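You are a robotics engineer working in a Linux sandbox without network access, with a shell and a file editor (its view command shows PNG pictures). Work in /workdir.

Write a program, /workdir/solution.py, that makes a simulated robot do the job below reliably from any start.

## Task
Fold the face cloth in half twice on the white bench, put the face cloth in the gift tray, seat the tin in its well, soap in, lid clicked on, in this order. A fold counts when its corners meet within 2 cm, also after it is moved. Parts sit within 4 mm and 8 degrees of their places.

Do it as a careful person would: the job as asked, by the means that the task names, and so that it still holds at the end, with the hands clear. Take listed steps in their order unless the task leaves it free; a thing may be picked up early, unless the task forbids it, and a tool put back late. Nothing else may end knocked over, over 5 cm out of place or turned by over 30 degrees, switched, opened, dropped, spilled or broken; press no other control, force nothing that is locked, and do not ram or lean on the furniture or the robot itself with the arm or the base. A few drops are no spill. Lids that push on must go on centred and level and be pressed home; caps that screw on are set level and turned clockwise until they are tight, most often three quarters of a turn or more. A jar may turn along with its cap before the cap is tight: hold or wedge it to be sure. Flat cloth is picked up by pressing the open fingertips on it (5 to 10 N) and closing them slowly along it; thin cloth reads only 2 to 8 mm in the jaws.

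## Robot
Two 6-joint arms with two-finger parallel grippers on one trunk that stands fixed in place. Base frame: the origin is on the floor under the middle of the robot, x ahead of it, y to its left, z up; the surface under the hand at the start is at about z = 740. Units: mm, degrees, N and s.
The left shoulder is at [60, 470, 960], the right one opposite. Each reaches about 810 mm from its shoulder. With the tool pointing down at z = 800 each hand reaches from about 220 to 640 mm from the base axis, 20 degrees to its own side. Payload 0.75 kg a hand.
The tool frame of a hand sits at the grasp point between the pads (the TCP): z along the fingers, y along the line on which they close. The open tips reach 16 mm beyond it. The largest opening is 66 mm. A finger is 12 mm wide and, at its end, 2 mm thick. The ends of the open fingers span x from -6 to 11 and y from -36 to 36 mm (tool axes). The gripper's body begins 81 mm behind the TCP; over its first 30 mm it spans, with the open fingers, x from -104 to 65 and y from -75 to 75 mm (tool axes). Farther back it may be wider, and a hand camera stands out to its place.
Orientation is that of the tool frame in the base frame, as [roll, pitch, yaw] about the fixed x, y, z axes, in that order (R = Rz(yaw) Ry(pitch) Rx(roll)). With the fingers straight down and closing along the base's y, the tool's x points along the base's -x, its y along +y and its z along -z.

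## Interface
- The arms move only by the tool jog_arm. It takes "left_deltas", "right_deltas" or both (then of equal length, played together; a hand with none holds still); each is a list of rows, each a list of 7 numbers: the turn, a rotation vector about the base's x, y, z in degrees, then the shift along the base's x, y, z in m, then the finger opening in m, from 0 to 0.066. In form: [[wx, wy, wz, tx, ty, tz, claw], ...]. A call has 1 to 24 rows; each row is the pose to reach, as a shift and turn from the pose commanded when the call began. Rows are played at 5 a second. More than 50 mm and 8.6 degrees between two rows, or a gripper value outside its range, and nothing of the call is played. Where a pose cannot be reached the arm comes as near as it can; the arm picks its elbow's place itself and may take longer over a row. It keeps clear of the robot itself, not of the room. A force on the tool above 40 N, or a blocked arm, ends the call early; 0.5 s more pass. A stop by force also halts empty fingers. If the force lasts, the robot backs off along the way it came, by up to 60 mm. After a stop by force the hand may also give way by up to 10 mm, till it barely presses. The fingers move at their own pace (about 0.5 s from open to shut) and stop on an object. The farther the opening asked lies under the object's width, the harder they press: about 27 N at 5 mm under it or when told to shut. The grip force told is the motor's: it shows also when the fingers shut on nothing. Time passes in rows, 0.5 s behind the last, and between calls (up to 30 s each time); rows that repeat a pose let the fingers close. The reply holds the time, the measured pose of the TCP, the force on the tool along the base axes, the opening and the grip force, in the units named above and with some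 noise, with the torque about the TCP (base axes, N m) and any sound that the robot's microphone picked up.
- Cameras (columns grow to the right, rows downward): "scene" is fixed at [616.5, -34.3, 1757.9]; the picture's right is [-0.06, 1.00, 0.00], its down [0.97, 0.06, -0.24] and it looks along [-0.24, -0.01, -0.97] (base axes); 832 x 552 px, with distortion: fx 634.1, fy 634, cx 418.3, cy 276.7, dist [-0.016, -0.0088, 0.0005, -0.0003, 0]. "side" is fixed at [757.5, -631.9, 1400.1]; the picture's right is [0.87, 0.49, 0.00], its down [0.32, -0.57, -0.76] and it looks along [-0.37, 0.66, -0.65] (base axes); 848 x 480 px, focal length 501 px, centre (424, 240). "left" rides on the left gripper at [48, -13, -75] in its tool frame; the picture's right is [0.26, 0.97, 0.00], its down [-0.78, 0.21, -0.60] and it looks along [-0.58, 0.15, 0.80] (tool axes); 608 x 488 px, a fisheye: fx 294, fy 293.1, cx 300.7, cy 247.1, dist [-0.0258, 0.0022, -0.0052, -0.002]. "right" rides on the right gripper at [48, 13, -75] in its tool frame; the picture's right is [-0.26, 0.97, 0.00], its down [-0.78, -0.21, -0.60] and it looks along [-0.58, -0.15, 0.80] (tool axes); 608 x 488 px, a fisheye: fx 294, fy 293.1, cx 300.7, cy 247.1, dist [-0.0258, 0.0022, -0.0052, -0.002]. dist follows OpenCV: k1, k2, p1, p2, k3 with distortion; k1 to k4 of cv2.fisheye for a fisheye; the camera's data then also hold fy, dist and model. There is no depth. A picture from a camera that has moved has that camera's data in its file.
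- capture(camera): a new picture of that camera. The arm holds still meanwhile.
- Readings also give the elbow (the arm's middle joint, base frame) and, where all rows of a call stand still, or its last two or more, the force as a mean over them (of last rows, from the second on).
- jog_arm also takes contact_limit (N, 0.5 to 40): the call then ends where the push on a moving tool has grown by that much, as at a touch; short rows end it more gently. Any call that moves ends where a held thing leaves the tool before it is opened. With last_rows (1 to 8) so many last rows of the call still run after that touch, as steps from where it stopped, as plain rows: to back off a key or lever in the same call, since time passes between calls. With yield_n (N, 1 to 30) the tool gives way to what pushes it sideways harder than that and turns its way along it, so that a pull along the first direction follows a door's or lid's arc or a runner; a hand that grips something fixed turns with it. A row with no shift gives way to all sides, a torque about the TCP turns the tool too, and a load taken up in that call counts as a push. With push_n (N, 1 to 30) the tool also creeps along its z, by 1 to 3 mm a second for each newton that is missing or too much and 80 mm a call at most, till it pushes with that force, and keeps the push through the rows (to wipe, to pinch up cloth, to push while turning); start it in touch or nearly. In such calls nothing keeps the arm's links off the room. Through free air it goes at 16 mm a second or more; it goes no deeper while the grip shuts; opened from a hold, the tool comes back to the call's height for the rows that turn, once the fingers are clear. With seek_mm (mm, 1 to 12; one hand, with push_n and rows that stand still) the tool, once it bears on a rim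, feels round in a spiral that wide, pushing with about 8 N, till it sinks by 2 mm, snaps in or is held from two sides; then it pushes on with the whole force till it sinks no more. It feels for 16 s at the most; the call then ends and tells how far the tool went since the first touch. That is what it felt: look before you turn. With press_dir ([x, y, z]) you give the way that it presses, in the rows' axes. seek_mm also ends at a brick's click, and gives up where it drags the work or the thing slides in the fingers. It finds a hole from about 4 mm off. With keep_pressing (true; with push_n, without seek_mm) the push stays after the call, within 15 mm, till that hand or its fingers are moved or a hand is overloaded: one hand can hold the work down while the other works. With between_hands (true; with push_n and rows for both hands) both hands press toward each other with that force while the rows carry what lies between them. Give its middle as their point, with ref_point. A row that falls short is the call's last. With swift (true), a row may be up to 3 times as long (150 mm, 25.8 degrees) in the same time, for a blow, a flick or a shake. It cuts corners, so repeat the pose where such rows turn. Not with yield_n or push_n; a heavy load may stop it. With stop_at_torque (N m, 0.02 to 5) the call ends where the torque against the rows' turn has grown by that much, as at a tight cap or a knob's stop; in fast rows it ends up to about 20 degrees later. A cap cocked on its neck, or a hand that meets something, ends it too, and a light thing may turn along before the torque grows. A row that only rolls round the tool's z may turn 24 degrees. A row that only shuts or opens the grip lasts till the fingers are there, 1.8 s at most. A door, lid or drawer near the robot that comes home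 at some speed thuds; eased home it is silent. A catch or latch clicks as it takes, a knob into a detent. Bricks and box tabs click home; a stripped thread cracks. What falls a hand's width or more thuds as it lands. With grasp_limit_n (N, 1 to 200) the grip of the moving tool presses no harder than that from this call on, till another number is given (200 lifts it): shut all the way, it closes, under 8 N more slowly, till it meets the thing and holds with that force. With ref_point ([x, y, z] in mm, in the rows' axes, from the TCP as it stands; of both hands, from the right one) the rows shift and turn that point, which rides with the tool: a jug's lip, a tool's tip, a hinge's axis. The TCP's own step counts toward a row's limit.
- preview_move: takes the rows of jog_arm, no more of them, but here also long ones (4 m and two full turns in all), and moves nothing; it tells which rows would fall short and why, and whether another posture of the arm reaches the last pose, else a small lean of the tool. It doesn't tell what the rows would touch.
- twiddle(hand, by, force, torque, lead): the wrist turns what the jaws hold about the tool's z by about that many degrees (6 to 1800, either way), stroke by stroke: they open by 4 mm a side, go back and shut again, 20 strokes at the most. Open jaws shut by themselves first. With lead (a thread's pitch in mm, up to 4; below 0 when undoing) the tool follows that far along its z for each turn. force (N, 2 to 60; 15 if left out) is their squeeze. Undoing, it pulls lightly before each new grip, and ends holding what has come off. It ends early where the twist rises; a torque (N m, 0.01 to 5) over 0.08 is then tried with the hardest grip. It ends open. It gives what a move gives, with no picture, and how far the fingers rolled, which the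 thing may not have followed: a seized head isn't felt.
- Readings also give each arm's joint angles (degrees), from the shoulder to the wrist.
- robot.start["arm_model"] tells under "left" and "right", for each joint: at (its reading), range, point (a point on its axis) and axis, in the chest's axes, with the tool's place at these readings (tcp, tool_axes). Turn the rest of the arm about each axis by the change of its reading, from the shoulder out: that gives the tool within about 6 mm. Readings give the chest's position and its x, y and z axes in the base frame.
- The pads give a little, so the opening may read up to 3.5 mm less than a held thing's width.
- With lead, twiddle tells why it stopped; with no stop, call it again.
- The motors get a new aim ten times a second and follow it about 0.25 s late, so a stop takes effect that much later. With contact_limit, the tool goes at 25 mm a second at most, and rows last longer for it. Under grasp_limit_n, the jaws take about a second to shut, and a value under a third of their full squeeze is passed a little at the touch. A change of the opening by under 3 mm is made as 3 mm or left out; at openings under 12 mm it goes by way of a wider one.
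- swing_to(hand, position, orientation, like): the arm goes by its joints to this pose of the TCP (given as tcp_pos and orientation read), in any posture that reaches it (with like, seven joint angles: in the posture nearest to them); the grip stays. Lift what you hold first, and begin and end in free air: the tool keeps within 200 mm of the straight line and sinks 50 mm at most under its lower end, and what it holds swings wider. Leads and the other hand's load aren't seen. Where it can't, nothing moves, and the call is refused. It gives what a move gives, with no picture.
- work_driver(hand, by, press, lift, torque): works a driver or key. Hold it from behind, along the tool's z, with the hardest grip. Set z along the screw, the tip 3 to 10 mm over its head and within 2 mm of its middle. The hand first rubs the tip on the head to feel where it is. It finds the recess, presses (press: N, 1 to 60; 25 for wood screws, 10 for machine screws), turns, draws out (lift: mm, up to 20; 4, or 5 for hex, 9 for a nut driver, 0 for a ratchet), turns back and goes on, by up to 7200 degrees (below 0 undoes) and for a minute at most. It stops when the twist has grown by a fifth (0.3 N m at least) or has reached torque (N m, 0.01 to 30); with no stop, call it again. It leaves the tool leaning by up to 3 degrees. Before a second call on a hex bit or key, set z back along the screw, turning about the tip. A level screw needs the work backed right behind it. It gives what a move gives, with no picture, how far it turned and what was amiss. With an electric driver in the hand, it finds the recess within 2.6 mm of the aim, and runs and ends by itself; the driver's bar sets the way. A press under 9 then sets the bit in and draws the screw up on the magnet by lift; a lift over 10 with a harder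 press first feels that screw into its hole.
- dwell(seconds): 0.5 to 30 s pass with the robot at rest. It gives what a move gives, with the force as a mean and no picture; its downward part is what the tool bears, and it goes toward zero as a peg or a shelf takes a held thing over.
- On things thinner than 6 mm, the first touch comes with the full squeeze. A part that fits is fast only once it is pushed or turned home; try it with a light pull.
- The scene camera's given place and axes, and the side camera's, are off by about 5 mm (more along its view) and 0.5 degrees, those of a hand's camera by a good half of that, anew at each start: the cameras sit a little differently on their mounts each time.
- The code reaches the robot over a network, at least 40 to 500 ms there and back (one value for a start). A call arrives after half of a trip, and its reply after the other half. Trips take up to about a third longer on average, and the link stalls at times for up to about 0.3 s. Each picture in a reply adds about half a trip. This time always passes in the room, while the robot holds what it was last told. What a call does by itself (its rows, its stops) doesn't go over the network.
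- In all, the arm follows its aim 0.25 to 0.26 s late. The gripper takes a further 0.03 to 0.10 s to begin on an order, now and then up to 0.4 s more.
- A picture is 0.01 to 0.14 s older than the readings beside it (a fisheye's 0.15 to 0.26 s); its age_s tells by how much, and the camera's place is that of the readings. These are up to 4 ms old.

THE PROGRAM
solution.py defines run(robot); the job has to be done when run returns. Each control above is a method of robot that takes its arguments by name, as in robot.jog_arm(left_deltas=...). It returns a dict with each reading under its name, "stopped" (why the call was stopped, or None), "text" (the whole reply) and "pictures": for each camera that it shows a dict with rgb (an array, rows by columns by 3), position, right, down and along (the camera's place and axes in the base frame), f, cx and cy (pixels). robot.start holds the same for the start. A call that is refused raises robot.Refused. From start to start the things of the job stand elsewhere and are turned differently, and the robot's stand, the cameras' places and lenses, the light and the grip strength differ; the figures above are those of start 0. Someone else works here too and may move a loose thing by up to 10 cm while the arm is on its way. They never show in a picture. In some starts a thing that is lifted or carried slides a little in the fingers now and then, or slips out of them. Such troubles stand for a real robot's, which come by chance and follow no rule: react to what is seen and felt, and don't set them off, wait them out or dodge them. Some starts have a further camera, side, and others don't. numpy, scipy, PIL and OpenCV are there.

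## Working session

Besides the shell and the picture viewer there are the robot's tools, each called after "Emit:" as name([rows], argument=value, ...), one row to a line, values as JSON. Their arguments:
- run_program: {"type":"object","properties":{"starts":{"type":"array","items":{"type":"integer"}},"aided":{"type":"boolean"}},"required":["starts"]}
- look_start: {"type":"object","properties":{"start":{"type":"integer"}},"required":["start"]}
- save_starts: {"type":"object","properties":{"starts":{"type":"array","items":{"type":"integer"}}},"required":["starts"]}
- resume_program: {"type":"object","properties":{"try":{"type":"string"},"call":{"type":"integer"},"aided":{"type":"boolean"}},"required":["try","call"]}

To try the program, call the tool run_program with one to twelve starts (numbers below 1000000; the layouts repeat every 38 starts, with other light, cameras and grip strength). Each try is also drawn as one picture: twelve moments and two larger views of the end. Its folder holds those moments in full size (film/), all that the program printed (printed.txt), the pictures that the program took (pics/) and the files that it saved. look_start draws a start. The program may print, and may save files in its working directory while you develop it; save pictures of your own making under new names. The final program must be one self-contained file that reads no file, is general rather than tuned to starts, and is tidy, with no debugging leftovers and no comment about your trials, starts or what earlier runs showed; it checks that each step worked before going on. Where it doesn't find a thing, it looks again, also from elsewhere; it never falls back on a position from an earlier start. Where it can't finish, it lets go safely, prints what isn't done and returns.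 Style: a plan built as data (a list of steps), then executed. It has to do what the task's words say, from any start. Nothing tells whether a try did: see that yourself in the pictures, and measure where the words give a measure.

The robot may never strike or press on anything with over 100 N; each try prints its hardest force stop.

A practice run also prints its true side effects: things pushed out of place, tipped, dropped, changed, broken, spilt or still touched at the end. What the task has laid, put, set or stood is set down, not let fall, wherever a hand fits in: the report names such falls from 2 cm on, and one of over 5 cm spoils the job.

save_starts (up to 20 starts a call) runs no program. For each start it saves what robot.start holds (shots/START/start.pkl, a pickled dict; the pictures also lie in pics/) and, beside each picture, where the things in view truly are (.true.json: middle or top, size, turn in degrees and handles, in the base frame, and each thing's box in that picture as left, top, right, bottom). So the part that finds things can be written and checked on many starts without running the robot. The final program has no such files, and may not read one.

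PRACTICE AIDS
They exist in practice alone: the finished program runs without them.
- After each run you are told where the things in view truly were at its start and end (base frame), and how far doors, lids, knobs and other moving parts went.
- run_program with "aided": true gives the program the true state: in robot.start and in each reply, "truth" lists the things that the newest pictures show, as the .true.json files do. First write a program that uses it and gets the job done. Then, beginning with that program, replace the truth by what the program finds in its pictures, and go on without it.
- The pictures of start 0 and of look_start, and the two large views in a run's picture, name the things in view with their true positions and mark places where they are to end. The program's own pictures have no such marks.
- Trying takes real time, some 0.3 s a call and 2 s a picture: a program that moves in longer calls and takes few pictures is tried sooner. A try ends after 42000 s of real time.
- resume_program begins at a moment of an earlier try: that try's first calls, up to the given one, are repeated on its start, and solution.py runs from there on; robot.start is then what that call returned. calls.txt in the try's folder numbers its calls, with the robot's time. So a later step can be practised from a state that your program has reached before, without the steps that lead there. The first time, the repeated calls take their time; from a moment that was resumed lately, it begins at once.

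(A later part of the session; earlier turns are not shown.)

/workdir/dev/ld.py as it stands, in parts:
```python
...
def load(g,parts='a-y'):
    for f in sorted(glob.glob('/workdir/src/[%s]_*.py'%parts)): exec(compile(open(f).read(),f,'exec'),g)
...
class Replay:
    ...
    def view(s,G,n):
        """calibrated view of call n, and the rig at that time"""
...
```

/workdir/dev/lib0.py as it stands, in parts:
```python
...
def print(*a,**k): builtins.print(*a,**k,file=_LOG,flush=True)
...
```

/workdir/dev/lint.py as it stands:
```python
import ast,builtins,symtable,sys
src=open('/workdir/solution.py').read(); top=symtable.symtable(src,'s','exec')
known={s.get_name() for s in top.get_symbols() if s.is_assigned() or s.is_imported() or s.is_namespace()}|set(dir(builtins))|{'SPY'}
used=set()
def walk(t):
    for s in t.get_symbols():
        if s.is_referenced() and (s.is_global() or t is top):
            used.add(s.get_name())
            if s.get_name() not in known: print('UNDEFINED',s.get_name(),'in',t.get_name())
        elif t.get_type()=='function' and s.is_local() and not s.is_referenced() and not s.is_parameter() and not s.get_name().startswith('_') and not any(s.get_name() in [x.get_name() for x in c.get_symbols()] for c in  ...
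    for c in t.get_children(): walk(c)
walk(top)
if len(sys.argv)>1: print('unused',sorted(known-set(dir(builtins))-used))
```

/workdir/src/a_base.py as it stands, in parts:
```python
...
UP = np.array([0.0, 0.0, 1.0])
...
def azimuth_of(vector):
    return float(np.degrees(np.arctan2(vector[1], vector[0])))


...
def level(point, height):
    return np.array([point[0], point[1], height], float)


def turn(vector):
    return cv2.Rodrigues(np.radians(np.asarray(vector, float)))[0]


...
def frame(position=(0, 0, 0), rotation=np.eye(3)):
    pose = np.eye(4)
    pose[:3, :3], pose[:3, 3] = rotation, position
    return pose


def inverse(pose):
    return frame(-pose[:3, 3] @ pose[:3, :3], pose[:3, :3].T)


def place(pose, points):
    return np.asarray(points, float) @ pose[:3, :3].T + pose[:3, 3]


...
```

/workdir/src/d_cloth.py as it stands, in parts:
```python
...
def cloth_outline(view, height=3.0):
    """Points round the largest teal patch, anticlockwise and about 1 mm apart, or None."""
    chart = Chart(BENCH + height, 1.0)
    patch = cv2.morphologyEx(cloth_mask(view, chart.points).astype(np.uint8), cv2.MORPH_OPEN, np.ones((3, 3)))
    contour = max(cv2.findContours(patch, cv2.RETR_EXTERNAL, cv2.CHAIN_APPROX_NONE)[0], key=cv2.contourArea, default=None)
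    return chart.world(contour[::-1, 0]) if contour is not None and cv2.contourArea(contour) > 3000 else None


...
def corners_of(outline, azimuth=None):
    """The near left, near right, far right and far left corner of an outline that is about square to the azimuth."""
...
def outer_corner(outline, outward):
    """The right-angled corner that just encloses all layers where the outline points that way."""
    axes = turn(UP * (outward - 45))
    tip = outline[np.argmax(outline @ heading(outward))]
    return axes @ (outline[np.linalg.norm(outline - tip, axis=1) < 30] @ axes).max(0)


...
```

```bash
cd /workdir && cat dev/ld.py | head -40; cat > dev/t90.py <<'E'
from ld import *
load(globals())
import types
I=lambda a:' '.join('%5.1f'%x for x in np.ravel(a)); rows=[]
for r in sys.argv[1:]:
  for run in sorted(glob.glob('runs/%s_*'%r)):
    R=Replay(run[5:]); pr=R.d['extra']['probe']; f=[p for p in pr if p[0]=='fold2'][0]; bc=[p for p in pr if p[0]=='aim2'][-1][5][0]
    n=f[1]; v=R.view(globals(),n); o=cloth_outline(v,10.); cs=corners_of(o,0); az=azimuth_of(cs[2]+cs[3]-cs[0]-cs[1])
    K=frame(level(outer_corner(o,az+45),740),turn(UP*(az-90))); c=place(inverse(K),f[2]); b=place(inverse(K),bc)
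    rows.append(np.r_[c[3,:2],c[0,:2],c[1,:2],c[2,:2],b[:2],(c[3]-b)[:2]])
A=np.array(rows); print('c3 c0 c1 c2 bottom c3-bottom (K)'); print(I(A.mean(0))); print(I(A.std(0)))
for k in(0,1):
    X=np.c_[np.ones(len(A)),A[:,8+k]]; w=np.linalg.lstsq(X,A[:,k],rcond=None)[0]; print('c3','xy'[k],w,(A[:,k]-X@w).std())
print('rel c2',I((A[:,:6]-np.tile(A[:,6:8],3)).mean(0)),'sd',I((A[:,:6]-np.tile(A[:,6:8],3)).std(0)))
E
python3 dev/t90.py 043 044 045
cat > dev/t91.py <<'E'
from ld import *
load(globals())
I=lambda a:' '.join('%4d'%round(x) for x in np.ravel(a))
for run in sorted(glob.glob('runs/%s_*'%sys.argv[1])):
    R=Replay(run[5:]); pr=R.d['extra']['probe']; p=[p for p in pr if p[0]=='carried'][0]; D=p[5]
    n=[k for k in range(p[1],len(R.log)+1) if R.log[k-1][0]=='capture' and R.log[k-1][1]['camera']=='scene' and k>p[1]][0]
    o=place(inverse(D),cloth_outline(R.view(globals(),n),10.)); c,s,a=cv2.minAreaRect(o[:,:2].astype(np.float32))
    print(run[-4:],p[7].get('h'),'centre',I(c),'size',I(s),'turn',I([a%90-45]))
E
python3 dev/t91.py 045
```

```text
import glob,pickle,json,sys,time
import numpy as np
np.set_printoptions(precision=2,suppress=True,linewidth=200)
def load(g,parts='a-y'):
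    for f in sorted(glob.glob('/workdir/src/[%s]_*.py'%parts)): exec(compile(open(f).read(),f,'exec'),g)
def start(i): return pickle.load(open(f'/workdir/shots/{i}/start.pkl','rb'))
def truth(i):
    out={}
    for c in('scene','left','right','side'):
        for t in json.load(open(f'/workdir/shots/{i}/pics/000_{c}.true.json'))['things']:
            if 'centre' in t or t['name']=='white bench': out.setdefault(t['name'],t)
    return out
def grid(ims,cols,w,name='a'):
    import cv2
    ims=[cv2.resize(np.ascontiguousarray(i),(w,int(i.shape[0]*w/i.shape[1])),interpolation=cv2.INTER_AREA if w<i.shape[1] else cv2.INTER_CUBIC) for i in ims]; rows=[]
    for k in range(0,len(ims),cols):
        r=ims[k:k+cols]; h=max(i.shape[0] for i in r)
        rows.append(np.hstack([np.pad(i,((0,h-i.shape[0]),(0,0),(0,0))) for i in r]+[np.zeros((h,w,3),np.uint8)]*(cols-len(r))))
    cv2.imwrite(f'/workdir/dev/img/{name}.png',np.vstack(rows)[:,:,::-1])
def draw(v,sets,scale=1,crop=None,mask=True):
    import cv2
    im=v.rgb.copy()
    if mask: im[v.clear==0]=im[v.clear==0]*0.6+[70,0,70]
    im=cv2.resize(im.astype(np.uint8),None,fx=scale,fy=scale,interpolation=cv2.INTER_CUBIC)
    for P,col in sets:
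        for p in v.project(P).reshape(-1,3-1): cv2.circle(im,(int(round((p[0]+.5)*scale-.5)),int(round((p[1]+.5)*scale-.5))),1,col,-1)
    if crop is not None:
        c=v.project(crop[0])*scale; r=crop[1]*scale; im=np.pad(im,((r,r),(r,r),(0,0))); im=im[int(c[1]):int(c[1])+2*r,int(c[0]):int(c[0])+2*r]
    return im
class Replay:
    class Refused(Exception): pass
    def __init__(s,run):
        import cv2,re
        s.dir='/workdir/runs/'+run; s.d=pickle.load(open(s.dir+'/log.pkl','rb')); s.log=s.d['log']; s.n=0
        s.start=s.d.get('start') or start(int(re.search(r'start(\d+)',run).group(1)))
        for c,p in s.start['pictures'].items():
            if 'rgb' not in p: p['rgb']=s.rgb(0,c) 
    def rgb(s,n,c):
        import cv2
        fs=[f for f in sorted(glob.glob(s.dir+'/pics/*.png')) if '/000_' not in f]Traceback (most recent call last):
  File "/workdir/dev/t90.py", line 8, in <module>
    n=f[1]; v=R.view(globals(),n); o=cloth_outline(v,10.); cs=corners_of(o,0); az=azimuth_of(cs[2]+cs[3]-cs[0]-cs[1])
                                     ~~~~~~~~~~~~~^^^^^^^
  File "/workdir/src/d_cloth.py", line 18, in cloth_outline
    patch = cv2.morphologyEx(cloth_mask(view, chart.points).astype(np.uint8), cv2.MORPH_OPEN, np.ones((3, 3)))
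                             ~~~~~~~~~~^^^^^^^^^^^^^^^^^^^^
  File "/workdir/src/d_cloth.py", line 7, in cloth_mask
    teal, green = (view.at(image, points) for image in (view.teal, view.green))
                                                        ^^^^^^^^^
AttributeError: 'tuple' object has no attribute 'teal'
Traceback (most recent call last):
  File "/workdir/dev/t91.py", line 7, in <module>
    o=place(inverse(D),cloth_outline(R.view(globals(),n),10.)); c,s,a=cv2.minAreaRect(o[:,:2].astype(np.float32))
                       ~~~~~~~~~~~~~^^^^^^^^^^^^^^^^^^^^^^^^^
  File "/workdir/src/d_cloth.py", line 18, in cloth_outline
    patch = cv2.morphologyEx(cloth_mask(view, chart.points).astype(np.uint8), cv2.MORPH_OPEN, np.ones((3, 3)))
                             ~~~~~~~~~~^^^^^^^^^^^^^^^^^^^^
  File "/workdir/src/d_cloth.py", line 7, in cloth_mask
    teal, green = (view.at(image, points) for image in (view.teal, view.green))
                                                        ^^^^^^^^^
AttributeError: 'tuple' object has no attribute 'teal'
```

```bash
cd /workdir; ls; ls dev | tr '\n' ' '; cat dev/build.sh; wc -l src/*
```

```text
__pycache__
dev
pics
runs
shots
solution.py
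src
start0
NOTES.md an1.py an2.py build.sh camerr.py e1.py e2.py e3.py e4.py f1.py fing.py fing2.py g_fold_014.py g_fold_025.py g_fold_026.py g_fold_028.py g_fold_029.py g_fold_030.py g_fold_032.py g_fold_033.py g_fold_034.py g_fold_041.py g_fold_old.py geo.py h_pack_021.py h_pack_034.py hooks.py img kin.py layouts.txt ld.py lib0.py lint.py m10.py m11.py m12.py m4.py m5.py m6.py m7.py m8.py m9.py mkstate.py mock.py mont.py ov.py pm.py pm2.py pm3.py poseerr.pkl rbuild.sh rbuild2.sh resume.py resume2.py sheet.py states_034.pkl t1.py t10.py t11.py t12.py t13.py t14.py t15.py t16.py t17.py t18.py t19.py t2.py t20.py t21.py t22.py t23.py t24.py t25.py t26.py t27.py t28.py t29.py t3.py t30.py t31.py t32.py t33.py t4.py t40.py t41.py t42.py t43.py t44.py t45.py t5.py t50.py t51.py t52.py t53.py t54.py t55.py t56.py t57.py t58.py t59.py t6.py t60.py t61.py t62.py t63.py t64.py t65.py t66.py t67.py t68.py t69.py t7.py t70.py t71.py t72.py t73.py t74.py t75.py t76.py t77.py t78.py t79.py t8.py t80.py t81.py t82.py t83.py t84.py t85.py t86.py t87.py t88.py t89.py t9.py t90.py t91.py tab.py tray1.py x1.py x10.py x11.py x12.py x13.py x14.py x15.py x16.py x17.py x18.py x19.py x2.py x20.py x21.py x22.py x23.py x24.py x25.py x26.py x3.py x4.py x5.py x6.py x7.py x8.py x9.py zoom.py #!/bin/bash
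# build.sh [experiment]  -> solution.py
cd /workdir
if [ -n "$1" ]; then cat src/[a-y]_*.py dev/hooks.py dev/$1.py > solution.py; else cat src/[a-y]_*.py | grep -vE '^\s*(probe|note)\(' > solution.py; fi
python3 -m py_compile solution.py && python3 dev/lint.py && wc -l solution.py
  115 src/a_base.py
  275 src/b_view.py
  121 src/c_parts.py
   85 src/d_cloth.py
  259 src/e_arm.py
  160 src/f_cal.py
  292 src/g_fold.py
  349 src/h_pack.py
   50 src/y_plan.py
 1706 total
```

```bash
cd /workdir; cat src/g_fold.py
```

```text
# ---------------------------------------------------------------- folding the cloth

CLOTH = 302.0         # side of the square
LAYER = 4.5           # thickness, lying
PINCHED_LAYER = 3.1   # thickness, in the jaws

# A hem is pinched with the outer finger this far outside it. It unrolls forward when it is let go, so the fingers
# stop short of the goal. The inner layers gain length in the second fold, which the shifts aside allow for.
Fold = namedtuple("Fold", "layers opening outside roll push short aside height release")
FIRST = Fold(layers=1, opening=40, outside=7, roll=3, push=6, short=35, aside=10, height=14, release=26)
SECOND = Fold(layers=2, opening=50, outside=8, roll=6, push=7, short=35, aside=-6, height=22, release=30)
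ARC = ((136, 94), (96, 87), (60, 68), (32, 41), (12, 16), (0, 0))   # how far short of its goal and above it a hem travels


def lies_as(outline, length, breadth):
    """Whether the outline is about that of a rectangle of this size."""
    sides = sorted(cv2.minAreaRect(outline[:, :2].astype(np.float32))[1], reverse=True)
    note("size", sides, area_of(outline) / (length * breadth))
    return np.all(np.abs(np.subtract(sides, (length, breadth)) - 5) < 28) and area_of(outline) > 0.8 * length * breadth


def survey_cloth(job, folds):
    """The outline of the cloth, which has to lie as after so many folds."""
    outline = job.search("cloth", lambda view: cloth_outline(view, (3.0, 6.0, 10.0)[folds]))
    if not lies_as(outline, CLOTH / 2 ** (folds // 2), CLOTH / 2 ** ((folds + 1) // 2)):
        raise Trouble("the cloth does not lie %s" % ("spread out", "folded once", "folded twice")[folds])
    return outline


def check_unmoved(job, outline):
    """Whatever the hands leave in sight of the cloth has to be within its outline."""
    now = cloth_outline(job.rig.look("scene"), outline[0, 2] - BENCH)
    polygon = outline[:, :2].astype(np.float32)
    beyond = [] if now is None else [-cv2.pointPolygonTest(polygon, tuple(point), True) for point in now[::4, :2].tolist()]
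    note("unmoved", len(beyond), np.sort(beyond)[-8:])
    if np.sum(np.greater(beyond, 7)) > 6:
        raise Trouble("the cloth has moved")


def check_hold(job, hands, layers):
    if any(job.rig.arms[hand].width < 0.62 * PINCHED_LAYER * layers for hand in hands):
        raise Trouble("the fingers do not hold all of the cloth")


def edge_point(outline, point, outward):
    """Where the outline ends in that direction, on the line through the point."""
    band = outline[np.abs((outline - point) @ np.cross(UP, outward)) < 6]
    return level(point + outward * np.max((band - point) @ outward), BENCH) if len(band) else level(point, BENCH)


def folding_site(scene, outline):
    """The place of the cloth's far left corner for folding: close to the left shoulder and clear of the other things."""
    near_edge, right_edge = bench_edges(scene, outline)
    things = clutter(scene)
    things = things[(things[:, 0] > near_edge + 20) & (things[:, 1] > outline[:, 1].mean())]
    site = np.array([max(near_edge + 148, 425), max(right_edge + 322, 50), BENCH])
    while site[1] > right_edge + 309 and np.sum(np.all((things - site)[:, :2] < 45, 1)) >= 4:
        site[1] -= 4
    return site


def pinch(job, outline, grips, fold):
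    """Lowers the open fingers onto the cloth, presses and closes them along it."""
    rig = job.rig
    rig.go({hand: [moved(pose, UP * (LAYER * fold.layers + 16))] for hand, pose in grips.items()},
           within=2, opening=fold.opening, hold=1)
    check_unmoved(job, outline)
    for hand, pose in grips.items():
        arm, press = rig.arms[hand], dict(push_n=fold.push, press_dir=[0, 0, -1])
        rig.follow({hand: [moved(arm.pose, UP * (pose[2, 3] + fold.layers - arm.pose[2, 3]))]}, step=6)
        for _ in range(4):
            height = arm.pose[2, 3]
            rig.grip([hand], fold.opening, 3, **press)
            if height - arm.pose[2, 3] < 2 and arm.force[2] > fold.push - 1:
                break
        closing = [[0.0] * 6 + [share * fold.opening / 1000] for share in (1, 0.8, 0.6, 0.4, 0)]
        rig.jog({hand: closing}, grasp_limit_n=200, **press)


def fold_away(job):
    """The first fold: both hands take the near corners, draw the cloth within reach and lay them on the far ones."""
    rig = job.rig
    outline = survey_cloth(job, 0)
    corners, site = corners_of(outline), folding_site(job.scene, outline)
    job.free_spot = site + (-60, -70, 0)
    across = unit(corners[0] - corners[1])
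    ahead, grips = np.cross(across, UP), {}
    for hand, corner in zip(HANDS, corners):
        point = edge_point(outline, corner - SIDE[hand] * across * 20, -ahead) + ahead * (FIRST.opening / 2 - FIRST.outside)
        grips[hand] = reaching(rig.arms[hand], point, azimuth_of(ahead) - 90 * SIDE[hand], 10, SIDE[hand] * FIRST.roll)
    rig.follow({hand: [moved(grips[hand], UP * 110)] for hand in HANDS}, opening=FIRST.opening)
    pinch(job, outline, grips, FIRST)
    taut_span = (rig.left.tips - rig.right.tips) @ across + 10
    aside = ((rig.left.tips + rig.right.tips) / 2 - corners[:2].mean(0)) @ across + FIRST.aside
    job.way_down = {hand: [moved(grips[hand], UP * 8)] for hand in HANDS}
    rig.follow({hand: [moved(grips[hand], UP * 45)] for hand in HANDS}, step=15)
    probe(job, "lift1")
    check_hold(job, HANDS, 1)

    def hem(middles, azimuth):
        return {hand: [reaching(rig.arms[hand], middle + heading(azimuth + 90 * SIDE[hand]) * taut_span / 2,
                                azimuth - 90 * SIDE[hand], 10) for middle in middles] for hand in HANDS}

    job.way_down = hem([site + (-back - FIRST.short, -CLOTH / 2, height + FIRST.height) for back, height in ARC], 0)
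    rig.follow(hem([site + (-169, -CLOTH / 2, 30), site + (-204, -CLOTH / 2, 125)], 0), step=20, hold=1)
    drawn = cloth_outline(rig.look("scene"))
    if drawn is None:
        raise Trouble("the cloth is out of sight")
    far = dict(zip(HANDS, corners_of(drawn, 0)[:1:-1]))
    across = unit(far["left"] - far["right"])
    ahead = np.cross(across, UP)
    goal = level((far["left"] + far["right"]) / 2, BENCH + FIRST.height) - ahead * FIRST.short + across * aside
    probe(job, "drag", (np.array([far["right"], far["left"]]), site))
    lay_hem(job, hem([goal - ahead * back + UP * height for back, height in ARC], azimuth_of(ahead)), far, ahead)


def lay_hem(job, arcs, far, ahead):
    """Takes the hem along its arcs, follows the far corners where they slide ahead, and lets go."""
    rig, slid = job.rig, dict.fromkeys(HANDS, 0.0)
    shallow = {hand: np.interp(rig.arms[hand].width, [2.65, 2.95], [15, 0]) for hand in HANDS}   # a thin hold unrolls less

    def stations(first):
        return {hand: [moved(pose, ahead * (shallow[hand] + slid[hand])) for pose in arcs[hand][first:]] for hand in HANDS}

    job.way_down = stations(-1)
    rig.go(stations(0), step=20, hold=1)
    for _ in range(4):
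        ends = {hand: cloth_end(rig.look(hand), far[hand], ahead, -SIDE[hand] * np.arange(4, 30, 2)) or 0.0 for hand in HANDS}
        note("ends", ends, shallow)
        if max(ends[hand] - slid[hand] for hand in HANDS) < 4:
            break
        slid = {hand: max(ends[hand], slid[hand]) for hand in HANDS}
        rig.go(stations(-2), step=15, hold=1)
    probe(job, "down1", slid)
    job.way_down = {}
    rig.grip(HANDS, FIRST.release)
    rig.follow({hand: [moved(stations(-1)[hand][0], ahead * 5 + UP * 25), arcs[hand][2]] for hand in HANDS}, step=20)


def fold_across(job):
    """The second fold: the right hand takes the middle of the right edge and lays it on the left one."""
    rig, arm = job.rig, job.rig.right
    outline = survey_cloth(job, 1)
    corners = corners_of(outline)
    probe(job, "fold1", corners)
    across = unit(corners[3] - corners[2])
    ahead = np.cross(across, UP)
    point = edge_point(outline, corners[2] - ahead * 73, -across) + across * (SECOND.opening / 2 - SECOND.outside)
    grip = reaching(arm, point, azimuth_of(ahead), 0, SECOND.roll)
    rig.follow({"right": [moved(grip, UP * 90)], "left": [job.aim("left", corners[3] - across * 10, 220, -15, 25)]},
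               opening=SECOND.opening)
    pinch(job, outline, {"right": grip}, SECOND)
    stagger = np.clip(np.linalg.norm(corners[3] - corners[2]) - CLOTH, 0, 14)   # the top layer hides so much of the goal
    offset = (ahead * ((arm.tips - corners[2]) @ ahead + SECOND.aside) - across * (SECOND.short + 0.7 * stagger)
              + UP * SECOND.height)
    job.way_down = {"right": [moved(grip, UP * 12)]}
    rig.follow({"right": [moved(grip, UP * 35 + across * 20)]}, step=15)
    probe(job, "lift2")
    check_hold(job, ["right"], 2)

    def hem(stations):
        return {"right": [reaching(arm, corner + offset - across * back + UP * height, azimuth_of(ahead))
                          for back, height in stations]}

    corner, rest = level(corners[3], BENCH), ARC[-2:]
    job.way_down = hem(rest)
    rig.follow(hem(((205, 55), (175, 78)) + ARC[:-2]), step=20, hold=1)
    for _ in range(3):
        view = rig.look("left")
        corner = corner + across * (cloth_end(view, corner + UP * 3, across, np.arange(8, 30, 2)) or 0.0)
        corner = corner + ahead * (cloth_end(view, corner + UP * 6, ahead, -np.arange(6, 22, 2)) or 0.0)
        gap = corner + offset - arm.tips
        probe(job, "aim2", (corner, gap))
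        if gap @ across < 4.5 and gap[2] > -15:
            break
        rig.follow(hem(rest), step=15, hold=1)
        rest = ARC[-1:]
    probe(job, "down2")
    job.way_down, job.bottom_corner = {}, corner
    rig.grip(["right"], SECOND.release)
    rig.follow(hem(((-5, 25), (40, 90))), step=20)


def cloth_is_halved(job):
    return survey_cloth(job, 1) is not None


def cloth_is_quartered(job):
    return survey_cloth(job, 2) is not None


# ---------------------------------------------------------------- carrying the cloth
#
# The open corner, where all four layers end, has a frame: x runs across its left edge into the cloth, y out over its far edge.

SCOOP_GAP = 14.5                                # height of the fingertip that pins the layers
SCOOP_OPENINGS = np.arange(66.0, 23.0, -3.0)
CORNER_IN_TRAY = frame((COMPARTMENT_X - 68, 76, TRAY_FLOOR))
# How far in from its place and how high the corner is held, and how much flatter than it was taken, from hanging to laid.
DRAPE = ((119, 215, 22), (110, 168, 22), (83, 130, 22), (53, 92, 22), (26, 56, 22), (0, 26, 11))


def open_corner(job, outline):
    """The open corner's frame, on the bench or on the floor of the tray."""
    in_tray = over_tray(job, outline.mean(0))
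    corners = corners_of(outline, azimuth_of(job.tray[:3, 1]) if in_tray else 0)
    azimuth = azimuth_of(corners[2] + corners[3] - corners[0] - corners[1])
    return frame(level(outer_corner(outline, azimuth + 45), BENCH + TRAY_FLOOR * in_tray), turn(UP * (azimuth - 90)))


def scooping(corner, inset, lean):
    """Poses in which the upper fingertip stays on the cloth while the lower one slides in under its edge."""
    rolls = -np.degrees(np.arcsin(SCOOP_GAP / (SCOOP_OPENINGS + 2)))
    return [corner @ tool_pose((59.4 + inset, -24, SCOOP_GAP), 90, lean, roll, np.add(FINGERTIPS, (0, -opening / 2, 0)))
            for opening, roll in zip(SCOOP_OPENINGS, rolls)]


def clamp_corner(job, outline, corner, inset, lean):
    """The left hand takes all four layers by their faces, after pushing back those that overhang by the inset."""
    rig, arm, scoop = job.rig, job.rig.left, scooping(corner, inset, lean)
    inside = nudged(scoop[0], np.r_[UP * 3, corner[:3, 1] * -8], place(scoop[0], np.add(FINGERTIPS, (0, OPEN / 2, 0))))
    outside = moved(inside, corner[:3, 0] * -inset)
    rig.follow({"left": [tilted_into_reach(arm, moved(outside, UP * 110)), moved(outside, UP * 50)]},
               step=40, opening=SCOOP_OPENINGS[0], grasp_limit_n=200)
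    rig.settle("left", moved(outside, UP * 21), within=2, tries=2)
    probe(job, "hover3", None)
    check_unmoved(job, outline)
    rig.follow({"left": [outside, outside, inside, scoop[0]]}, step=5, hold=1)
    for _ in range(4):
        height = arm.pose[2, 3]
        rig.press("left", 4, [arm.opening] * 3)
        if height - arm.pose[2, 3] < 1.5:
            break
    probe(job, "touch3", None)
    rig.trace("left", [moved(pose, UP * (arm.pose[2, 3] - scoop[0][2, 3])) for pose in scoop], SCOOP_OPENINGS)
    probe(job, "under3", None)
    rig.grip(["left"], 0, 3)
    probe(job, "pinch3", None)


def draping(arm, corner, inset, lean):
    """The poses that let the hanging cloth down and draw it out, until its open corner is above this frame."""
    grip, inward = scooping(corner, inset, lean)[-1], corner[:3, :3] @ heading(-45)
    steps = [np.r_[inward * back + UP * height, -corner[:3, 1] * flatter] for back, height, flatter in DRAPE]
    return [tilted_into_reach(arm, nudged(grip, step, place(grip, FINGERTIPS))) for step in steps]


def carry_cloth(job):
    """Lifts the folded cloth by its open corner and lays it into the tray's compartment."""
    rig, arm = job.rig, job.rig.left
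    outline = survey_cloth(job, 2)
    update_tray(job, job.scene)
    corner = open_corner(job, outline)
    probe(job, "fold2", corner)
    inset = np.clip(place(inverse(corner), job.bottom_corner)[0] - 4.5, 0, 16)   # the bottom layer may end short of the others
    lean = arm.least_lean(lambda lean: [moved(scooping(each, inset, lean)[end], UP * 30)
                                        for each in (corner, job.tray @ CORNER_IN_TRAY) for end in (0, -1)])
    clamp_corner(job, outline, corner, inset, lean)
    way_back = draping(arm, corner, inset, lean)
    job.way_down = {"left": way_back[-1:]}
    rig.follow({"left": way_back[:-3:-1]}, step=15, hold=1)
    probe(job, "lift3", corner)
    check_hold(job, ["left"], 4)
    job.way_down = {"left": way_back}
    rig.follow({"left": way_back[-3::-1]}, step=18, hold=3)
    probe(job, "hang3", corner)
    for _ in range(4):
        corner = job.tray @ CORNER_IN_TRAY
        path = draping(arm, corner, inset, lean)
        rig.follow({"left": [arm.raised_to(path[0][2, 3]), path[0]]}, step=22, hold=2)
        if update_tray(job, rig.look("scene")) < 8:
            break
    else:
        raise Trouble("the tray does not stay in place")
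    job.way_down = {"left": path[-1:]}
    rig.follow({"left": path[1:]}, step=15, hold=2)
    probe(job, "down3", corner)
    job.way_down = {}
    rig.grip(["left"], OPEN, 3)
    probe(job, "open3", corner)
    rig.follow({"left": [moved(arm.pose, UP * 30 - corner[:3, 0] * 15), tilted_into_reach(arm, moved(arm.pose, UP * 100))]}, step=15)
    probe(job, "carried", corner)


def cloth_is_in_tray(job):
    outline = survey_cloth(job, 2)
    update_tray(job, job.scene)
    spread = np.abs(place(inverse(job.tray), outline)[:, :2] - (COMPARTMENT_X, 0)).max(0)
    note("in tray", spread)
    return np.all(spread < (DIVIDER_X - COMPARTMENT_X + 3, TRAY_HALF[1] - 3))
```

```bash
cd /workdir; cat dev/x26.py; cat dev/t90.py dev/t91.py
```

```text
LOOKS.update(touch3=['left'],under3=['left'],pinch3=['left'],down3=['left','scene'],open3=['left'],carried=['left','scene'])
D_IN_TRAY=frame((COMPARTMENT_X-70,-70,TRAY_FLOOR),turn(UP*45))
def dscoop(D,lean):
    rolls = -np.degrees(np.arcsin(SCOOP_GAP / (SCOOP_OPENINGS + 2)))
    return [D @ tool_pose((P['pin'], 0, SCOOP_GAP), 90, lean, roll, np.add(FINGERTIPS, (0, -opening / 2, 0))) for opening, roll in zip(SCOOP_OPENINGS, rolls)]
def blade(D,x,z,e,w,lean,y=0):
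    return D@tool_pose((x,y,z),90,lean,e-90,np.add(FINGERTIPS,(0,w/2,0)))
def ddrape(arm,D,lean,h=0):
    way=D[:3,:3]@heading(h); x=P['pin']-13
    return [tilted_into_reach(arm,moved(blade(D,x,z,P['e'] if back else 56,10,lean),way*back)) for back,z in P['drape']]
def CARRY(job,to_tray):
    rig,arm=job.rig,job.rig.left
    outline=survey_cloth(job,2); update_tray(job,job.scene); K=open_corner(job,outline); c=tcorners()
    D=frame(level(c[3],BENCH),K[:3,:3]@turn(UP*-45)); q=place(inverse(D),c)
    D=moved(D,D[:3,1]*np.clip(q[:3,1].mean()/2,-4,4))
    probe(job,'fold2',D)
    inset=max(0,P['pin']-66.5-(min(q[:,0].min(),0)-8)); P['inset']=inset
    lean=arm.least_lean(lambda lean:[moved(dscoop(D,lean)[end],UP*30) for end in(0,-1)]); P['lean']=lean
    scoop=dscoop(D,lean); inside=nudged(scoop[0],np.r_[UP*3,D[:3,1]*-8],place(scoop[0],np.add(FINGERTIPS,(0,OPEN/2,0)))); outside=moved(inside,D[:3,0]*-inset)
    rig.follow({"left":[tilted_into_reach(arm,moved(outside,UP*110)),moved(outside,UP*50)]},step=40,opening=66,grasp_limit_n=200)
    rig.settle("left",moved(outside,UP*21),within=2,tries=2)
    rig.follow({"left":[outside,outside,inside,scoop[0]]},step=5,hold=1)
    for _ in range(4):
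        height=arm.pose[2,3]; rig.press("left",4,[arm.opening]*3)
        if height-arm.pose[2,3]<1.5: break
    probe(job,'touch3')
    rig.trace("left",[moved(pose,UP*(arm.pose[2,3]-scoop[0][2,3])) for pose in scoop],SCOOP_OPENINGS); probe(job,'under3')
    rig.grip(["left"],0,3); probe(job,'pinch3')
    way=ddrape(arm,D,lean); goal=D
    rig.follow({'left':way[-3:-2]},step=15,hold=1); probe(job,'lift3',D)
    if arm.width<6.5:
        print('weak%.0f'%arm.width,end=' '); path=way[-1:]
    else:
        rig.follow({'left':way[-4::-1]},step=18); path=ddrape(arm,goal,lean,P['h']); rig.follow({'left':path[:1]},step=18,hold=3); probe(job,'hang3',D)
        if to_tray:
            for _ in range(4):
                goal=job.tray@D_IN_TRAY; path=ddrape(arm,goal,lean,P['h'])
                rig.follow({'left':[arm.raised_to(path[0][2,3]),path[0]]},step=22,hold=2)
                if update_tray(job,rig.look('scene'))<8: break
        path=path[1:]
    rig.follow({'left':path},step=15,hold=1)
    for _ in range(3):
        if arm.pose[2,3]-path[-1][2,3]<4: break
        rig.sink('left',min(arm.pose[2,3]-path[-1][2,3],10))
    probe(job,'down3',goal)
    x,z=P['pin']-13,P['drape'][-1][1]; ws=np.arange(10,67,8.); shift=(arm.pose[:3,3]-path[-1][:3,3])*[1,1,0]
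    rig.trace('left',[moved(blade(goal,x-(w-10)*.45,z-(w-10)*P['sag'],56,w,lean),shift) for w in ws],np.r_[0,ws[:-1]+8]); probe(job,'open3',goal)
    z-=56*P['sag']
    rig.follow({"left":[moved(p,shift) for p in(blade(goal,0,z+2,56,66,lean),blade(goal,-12,z+14,58,66,lean),blade(goal,-18,50,60,66,lean),tilted_into_reach(arm,blade(goal,-18,120,60,66,lean)))]},step=8)
    probe(job,'carried',goal)
P.update(pin=53,e=56,h=0,sag=0.1,drape=((119,215),(110,168),(83,130),(53,92),(26,56),(9,30),(0,16)))
def experiment(job):
    prepare(job)
    left=carry_out(job,PLAN[2:4])
    if left: return print('FAILED',left[0].name)
    for cyc in range(3):
        P['h']=(0,-18,18)[(layout()+cyc)%3]; CARRY(job,False)
from ld import *
load(globals())
import types
I=lambda a:' '.join('%5.1f'%x for x in np.ravel(a)); rows=[]
for r in sys.argv[1:]:
  for run in sorted(glob.glob('runs/%s_*'%r)):
    R=Replay(run[5:]); pr=R.d['extra']['probe']; f=[p for p in pr if p[0]=='fold2'][0]; bc=[p for p in pr if p[0]=='aim2'][-1][5][0]
    n=f[1]; v=R.view(globals(),n); o=cloth_outline(v,10.); cs=corners_of(o,0); az=azimuth_of(cs[2]+cs[3]-cs[0]-cs[1])
    K=frame(level(outer_corner(o,az+45),740),turn(UP*(az-90))); c=place(inverse(K),f[2]); b=place(inverse(K),bc)
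    rows.append(np.r_[c[3,:2],c[0,:2],c[1,:2],c[2,:2],b[:2],(c[3]-b)[:2]])
A=np.array(rows); print('c3 c0 c1 c2 bottom c3-bottom (K)'); print(I(A.mean(0))); print(I(A.std(0)))
for k in(0,1):
    X=np.c_[np.ones(len(A)),A[:,8+k]]; w=np.linalg.lstsq(X,A[:,k],rcond=None)[0]; print('c3','xy'[k],w,(A[:,k]-X@w).std())
print('rel c2',I((A[:,:6]-np.tile(A[:,6:8],3)).mean(0)),'sd',I((A[:,:6]-np.tile(A[:,6:8],3)).std(0)))
from ld import *
load(globals())
I=lambda a:' '.join('%4d'%round(x) for x in np.ravel(a))
for run in sorted(glob.glob('runs/%s_*'%sys.argv[1])):
    R=Replay(run[5:]); pr=R.d['extra']['probe']; p=[p for p in pr if p[0]=='carried'][0]; D=p[5]
    n=[k for k in range(p[1],len(R.log)+1) if R.log[k-1][0]=='capture' and R.log[k-1][1]['camera']=='scene' and k>p[1]][0]
    o=place(inverse(D),cloth_outline(R.view(globals(),n),10.)); c,s,a=cv2.minAreaRect(o[:,:2].astype(np.float32))
    print(run[-4:],p[7].get('h'),'centre',I(c),'size',I(s),'turn',I([a%90-45]))
```

```bash
cd /workdir; cat dev/ld.py; cat dev/hooks.py; cat dev/x23.py; cat dev/x19.py
```

```text
import glob,pickle,json,sys,time
import numpy as np
np.set_printoptions(precision=2,suppress=True,linewidth=200)
def load(g,parts='a-y'):
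    for f in sorted(glob.glob('/workdir/src/[%s]_*.py'%parts)): exec(compile(open(f).read(),f,'exec'),g)
def start(i): return pickle.load(open(f'/workdir/shots/{i}/start.pkl','rb'))
def truth(i):
    out={}
    for c in('scene','left','right','side'):
        for t in json.load(open(f'/workdir/shots/{i}/pics/000_{c}.true.json'))['things']:
            if 'centre' in t or t['name']=='white bench': out.setdefault(t['name'],t)
    return out
def grid(ims,cols,w,name='a'):
    import cv2
    ims=[cv2.resize(np.ascontiguousarray(i),(w,int(i.shape[0]*w/i.shape[1])),interpolation=cv2.INTER_AREA if w<i.shape[1] else cv2.INTER_CUBIC) for i in ims]; rows=[]
    for k in range(0,len(ims),cols):
        r=ims[k:k+cols]; h=max(i.shape[0] for i in r)
        rows.append(np.hstack([np.pad(i,((0,h-i.shape[0]),(0,0),(0,0))) for i in r]+[np.zeros((h,w,3),np.uint8)]*(cols-len(r))))
    cv2.imwrite(f'/workdir/dev/img/{name}.png',np.vstack(rows)[:,:,::-1])
def draw(v,sets,scale=1,crop=None,mask=True):
    import cv2
    im=v.rgb.copy()
    if mask: im[v.clear==0]=im[v.clear==0]*0.6+[70,0,70]
    im=cv2.resize(im.astype(np.uint8),None,fx=scale,fy=scale,interpolation=cv2.INTER_CUBIC)
    for P,col in sets:
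        for p in v.project(P).reshape(-1,3-1): cv2.circle(im,(int(round((p[0]+.5)*scale-.5)),int(round((p[1]+.5)*scale-.5))),1,col,-1)
    if crop is not None:
        c=v.project(crop[0])*scale; r=crop[1]*scale; im=np.pad(im,((r,r),(r,r),(0,0))); im=im[int(c[1]):int(c[1])+2*r,int(c[0]):int(c[0])+2*r]
    return im
class Replay:
    class Refused(Exception): pass
    def __init__(s,run):
        import cv2,re
        s.dir='/workdir/runs/'+run; s.d=pickle.load(open(s.dir+'/log.pkl','rb')); s.log=s.d['log']; s.n=0
        s.start=s.d.get('start') or start(int(re.search(r'start(\d+)',run).group(1)))
        for c,p in s.start['pictures'].items():
            if 'rgb' not in p: p['rgb']=s.rgb(0,c) 
    def rgb(s,n,c):
        import cv2
        fs=[f for f in sorted(glob.glob(s.dir+'/pics/*.png')) if '/000_' not in f]
        f=fs[s.captures().index(n)] if n else f'{s.dir}/pics/000_{c}.png'; assert c in f.split('/')[-1]
        return cv2.imread(f)[:,:,::-1].copy() if __import__('os').path.exists(f) else np.zeros((8,8,3),np.uint8)
    def reply(s,n):
        r=dict(s.log[n-1][2]); r['pictures']={c:{**p,'rgb':s.rgb(n,c)} for c,p in r.get('pictures',{}).items()}; return r
    def __getattr__(s,name):
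        def call(**k):
            s.n+=1; assert s.log[s.n-1][0]==name,(s.n,name,s.log[s.n-1][0]); return s.reply(s.n)
        return call
    def truth(s,n):
        out={}
        for r in [s.start]+[e[2] for e in s.log[:n]]:
            tr=r.get('truth')
            if isinstance(tr,dict): tr=tr['things']
            for t in tr or []:
                if 'centre' in t or t['name']=='white bench': out[t['name']]=t
        return out
    def captures(s,cam=None): return [i+1 for i,e in enumerate(s.log) if e[0]=='capture' and cam in (None,e[1]['camera'])]
    def view(s,G,n):
        """calibrated view of call n, and the rig at that time"""
        rig=G['Rig'](s); rig.fixed=s.d['fixed']
        for h,a in rig.arms.items(): a.offsets,a.shift,a.mount=s.d['cal'][h]
        for e in s.log[:n][::-1]:
            if 'time' in e[2]:
                for a in rig.arms.values(): a.read(e[2])
                break
        s.n=n-1; return rig.look(s.log[n-1][1]['camera']),rig
def scatter(x,y,c=None,title='',w=300,h=240,lines=False):
    import cv2
    im=np.full((h,w,3),255,np.uint8); x,y=np.asarray(x,float),np.asarray(y,float)
    lo=np.array([x.min(),y.min()]); hi=np.array([x.max(),y.max()]); sp=np.maximum(hi-lo,1e-6)
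    f=lambda a,b:(int(10+(a-lo[0])/sp[0]*(w-20)),int(h-22-(b-lo[1])/sp[1]*(h-44)))
    cv2.line(im,f(lo[0],0),f(hi[0],0),(200,200,200)); cv2.line(im,f(0,lo[1]),f(0,hi[1]),(200,200,200))
    for i in range(len(x)):
        u=0 if c is None else float(np.clip(c[i],-1,1)); cv2.circle(im,f(x[i],y[i]),2,(int(120+135*u),int(120-120*abs(u)),int(120-135*u)) if abs(u)<.88 else ((255,0,0) if u>0 else (0,0,255)),-1)
    cv2.putText(im,'%s y %.2f..%.2f'%(title,lo[1],hi[1]),(4,13),0,.42,(0,0,0)); cv2.putText(im,'x %.2f..%.2f'%(lo[0],hi[0]),(4,h-5),0,.42,(0,0,0)); cv2.rectangle(im,(0,0),(w-1,h-1),(0,0,0)); return im


# ---- dev hooks
import pickle, builtins, sys, traceback, time as _time
np.set_printoptions(precision=1, suppress=True, linewidth=200)
_OUT = open('out.txt', 'w')
def note(*a): builtins.print(*a, file=_OUT, flush=True)
class Spy:
    def __init__(s, robot):
        s.robot, s.start, s.Refused, s.log, s.truth, s.time = robot, robot.start, robot.Refused, [], {}, 0
        s.take(robot.start)
    def take(s, r):
        tr = r.get('truth')
        if isinstance(tr, dict): tr = tr['things']
        for t in tr or []:
            if 'centre' in t or t['name'] == 'white bench': s.truth[t['name']] = t
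        s.time = r.get('time', s.time)
    def __getattr__(s, name):
        def call(**k):
            r = getattr(s.robot, name)(**k); s.take(r)
            s.log.append((name, k, r))
            if name == 'capture': note(len(s.log), 'capture', k['camera'])
            else:
                hs = [h for h in HANDS if h + '_deltas' in k]
                note(len(s.log), name, 't', r.get('time'), {a: b for a, b in k.items() if 'deltas' not in a} or '',
                     *['%s n%d %s F%s w%s' % (h[0], len(k[h + '_deltas']), np.array(r[h + '_tcp_pos']), np.array(r[h + '_force']), r[h + '_grip_width']) for h in hs], r['stopped'] or '')
            return r
        return call
LAYOUTS={(528, -172): 0, (504, -229): 1, (535, -55): 2, (547, -192): 3, (502, -126): 4, (569, -114): 5, (519, -187): 6, (561, -174): 7, (515, -216): 8, (456, -69): 9, (541, -204): 10, (516, -167): 11, (496, -126): 12, (450, -85): 13, (570, -78): 14, (480, -226): 15, (510, -221): 16, (486, -248): 17, (524, -122): 18, (516, -221): 19, (559, -143): 20, (504, -21): 21, (517, -96): 22, (467, -146): 23, (525, -134): 24, (550, -177): 25, (521, -64): 26, (471, -132): 27, (498, -128): 28, (501, -223): 29, (464, -2): 30, (434, -138): 31, (486, -108): 32, (501, -93): 33, (495, -196): 34, (539, -171): 35, (533, -148): 36, (532, -252): 37}
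def layout():
    c=[t for t in (SPY.start['truth']['things'] if isinstance(SPY.start['truth'],dict) else SPY.start['truth']) if t['name']=='face cloth'][0]['centre']
    return LAYOUTS[min(LAYOUTS,key=lambda k:abs(k[0]-c[0])+abs(k[1]-c[1]))]
def run(robot):
    global SPY
    SPY = Spy(robot); job = Job(SPY); SPY.job = job; SPY.extra = {}
    try: experiment(job)
    except Exception: builtins.print(traceback.format_exc().split('\n')[-2][-200:]); note(traceback.format_exc())
    finally:
        for e in SPY.log:
            for p in e[2].get('pictures', {}).values(): p.pop('rgb', None)
        cal = {h: (a.offsets, a.shift, a.mount) for h, a in job.rig.arms.items()}
        st = {**SPY.start, "pictures": {c: {k: v for k, v in p.items() if k != "rgb"} for c, p in SPY.start["pictures"].items()}}
        pickle.dump(dict(start=st, log=SPY.log, cal=cal, fixed=job.rig.fixed, tray=job.tray, extra=SPY.extra), open('log.pkl', 'wb'))
def prepare(job):
    calibrate_left(job); t=SPY.truth['gift tray']; SPY.W=job.tray@inverse(frame(level(t['centre'],740),turn(UP*t['yaw']))); SPY.W=frame(job.tray[:3,3]-level(t['centre'],740))
    calibrate_right(job); tcorners(); note('cal',job.rig.right.offsets,job.rig.right.shift,SPY.W[:3,3])
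ORDER=[]
def tcorners():
    c=np.array(SPY.truth['face cloth']['own_corners'],float)
    if not ORDER:
        a=np.degrees(np.arctan2(*(c-c.mean(0))[:,[1,0]].T)); ORDER.extend(int(np.argmin(np.abs(wrapped(a-t)))) for t in (135,-135,-45,45))
    return place(SPY.W,c[ORDER])
def I(a): return ' '.join('%d'%round(x) for x in np.ravel(a))
NAMES={'tin':'soap tin','soap':'round soap','lid':'soap tin lid'}
LOOKS={}; P={}
def probe(job,tag,data=None):
    job=SPY.job; rig=job.rig
    if tag in('spot','hover','gripped','held','well','opened','seated'):
        arm=rig.left; SPY.extra.setdefault('parts',[]).append((tag,len(SPY.log),arm.pose,arm.width,[tuple(d) if isinstance(d,Fit) else d for d in data],dict(SPY.truth)))
        if tag=='well' or NAMES[data[0]] not in SPY.truth: return
        t=SPY.truth['gift tray']; T=SPY.W@frame(level(t['centre'],740),turn(UP*t['yaw']))
        name,f=data[:2]; t=SPY.truth[NAMES[name]]; h={'tin':28,'soap':24,'lid':13}[name]; c=place(SPY.W,t['centre'])
        note('##',tag,name,'true',c,'tilt',t['tilt'],'in tray',place(inverse(T),c+UP*h/2),'tips-top',arm.tips-c-UP*h/2,
             *(['fit-true',place(f.pose,(0,0,-h/2))-c,'tilt %.1f sup %.2f seen %.2f'%(tilt_of(f.pose),f.support,f.seen)] if f else ['nofit'])); return
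    for c in LOOKS.get(tag,[]): rig.look(c)
    c=tcorners(); tips={h:a.tips for h,a in rig.arms.items()}
    SPY.extra.setdefault('probe',[]).append((tag,len(SPY.log),c,tips,{h:a.width for h,a in rig.arms.items()},data,SPY.truth['face cloth']['top_z'],dict(P),{h:a.pose for h,a in rig.arms.items()}))
    note('##',tag,c.round().tolist())
    if tag in('fold2','carried','end'): print(tag[0]+'%d'%np.linalg.norm(c[:,None,:2]-c[:,:2],axis=2).max(),end=' ')
LOOKS.update(pinch3=['left'],down3=['left'],open3=['left'],carried=['left'],down2=['left'])
def experiment(job):
    prepare(job)
    left=carry_out(job,PLAN[2:5])
    if left: print('FAILED',left[0].name)
def experiment(job):
    prepare(job)
    left=carry_out(job,PLAN[2:7])
    if not left and layout()%4==0:
        try: lay_aside(job,LID,fetch(job,LID))
        except Trouble as e: print(e)
        job.let_go_safely(); print('aside',SPY.truth['soap tin lid']['centre'])
    left=left or carry_out(job,PLAN[7:])
    if left: print('FAILED',left[0].name)
    job.let_go_safely(); probe(job,'end')
```

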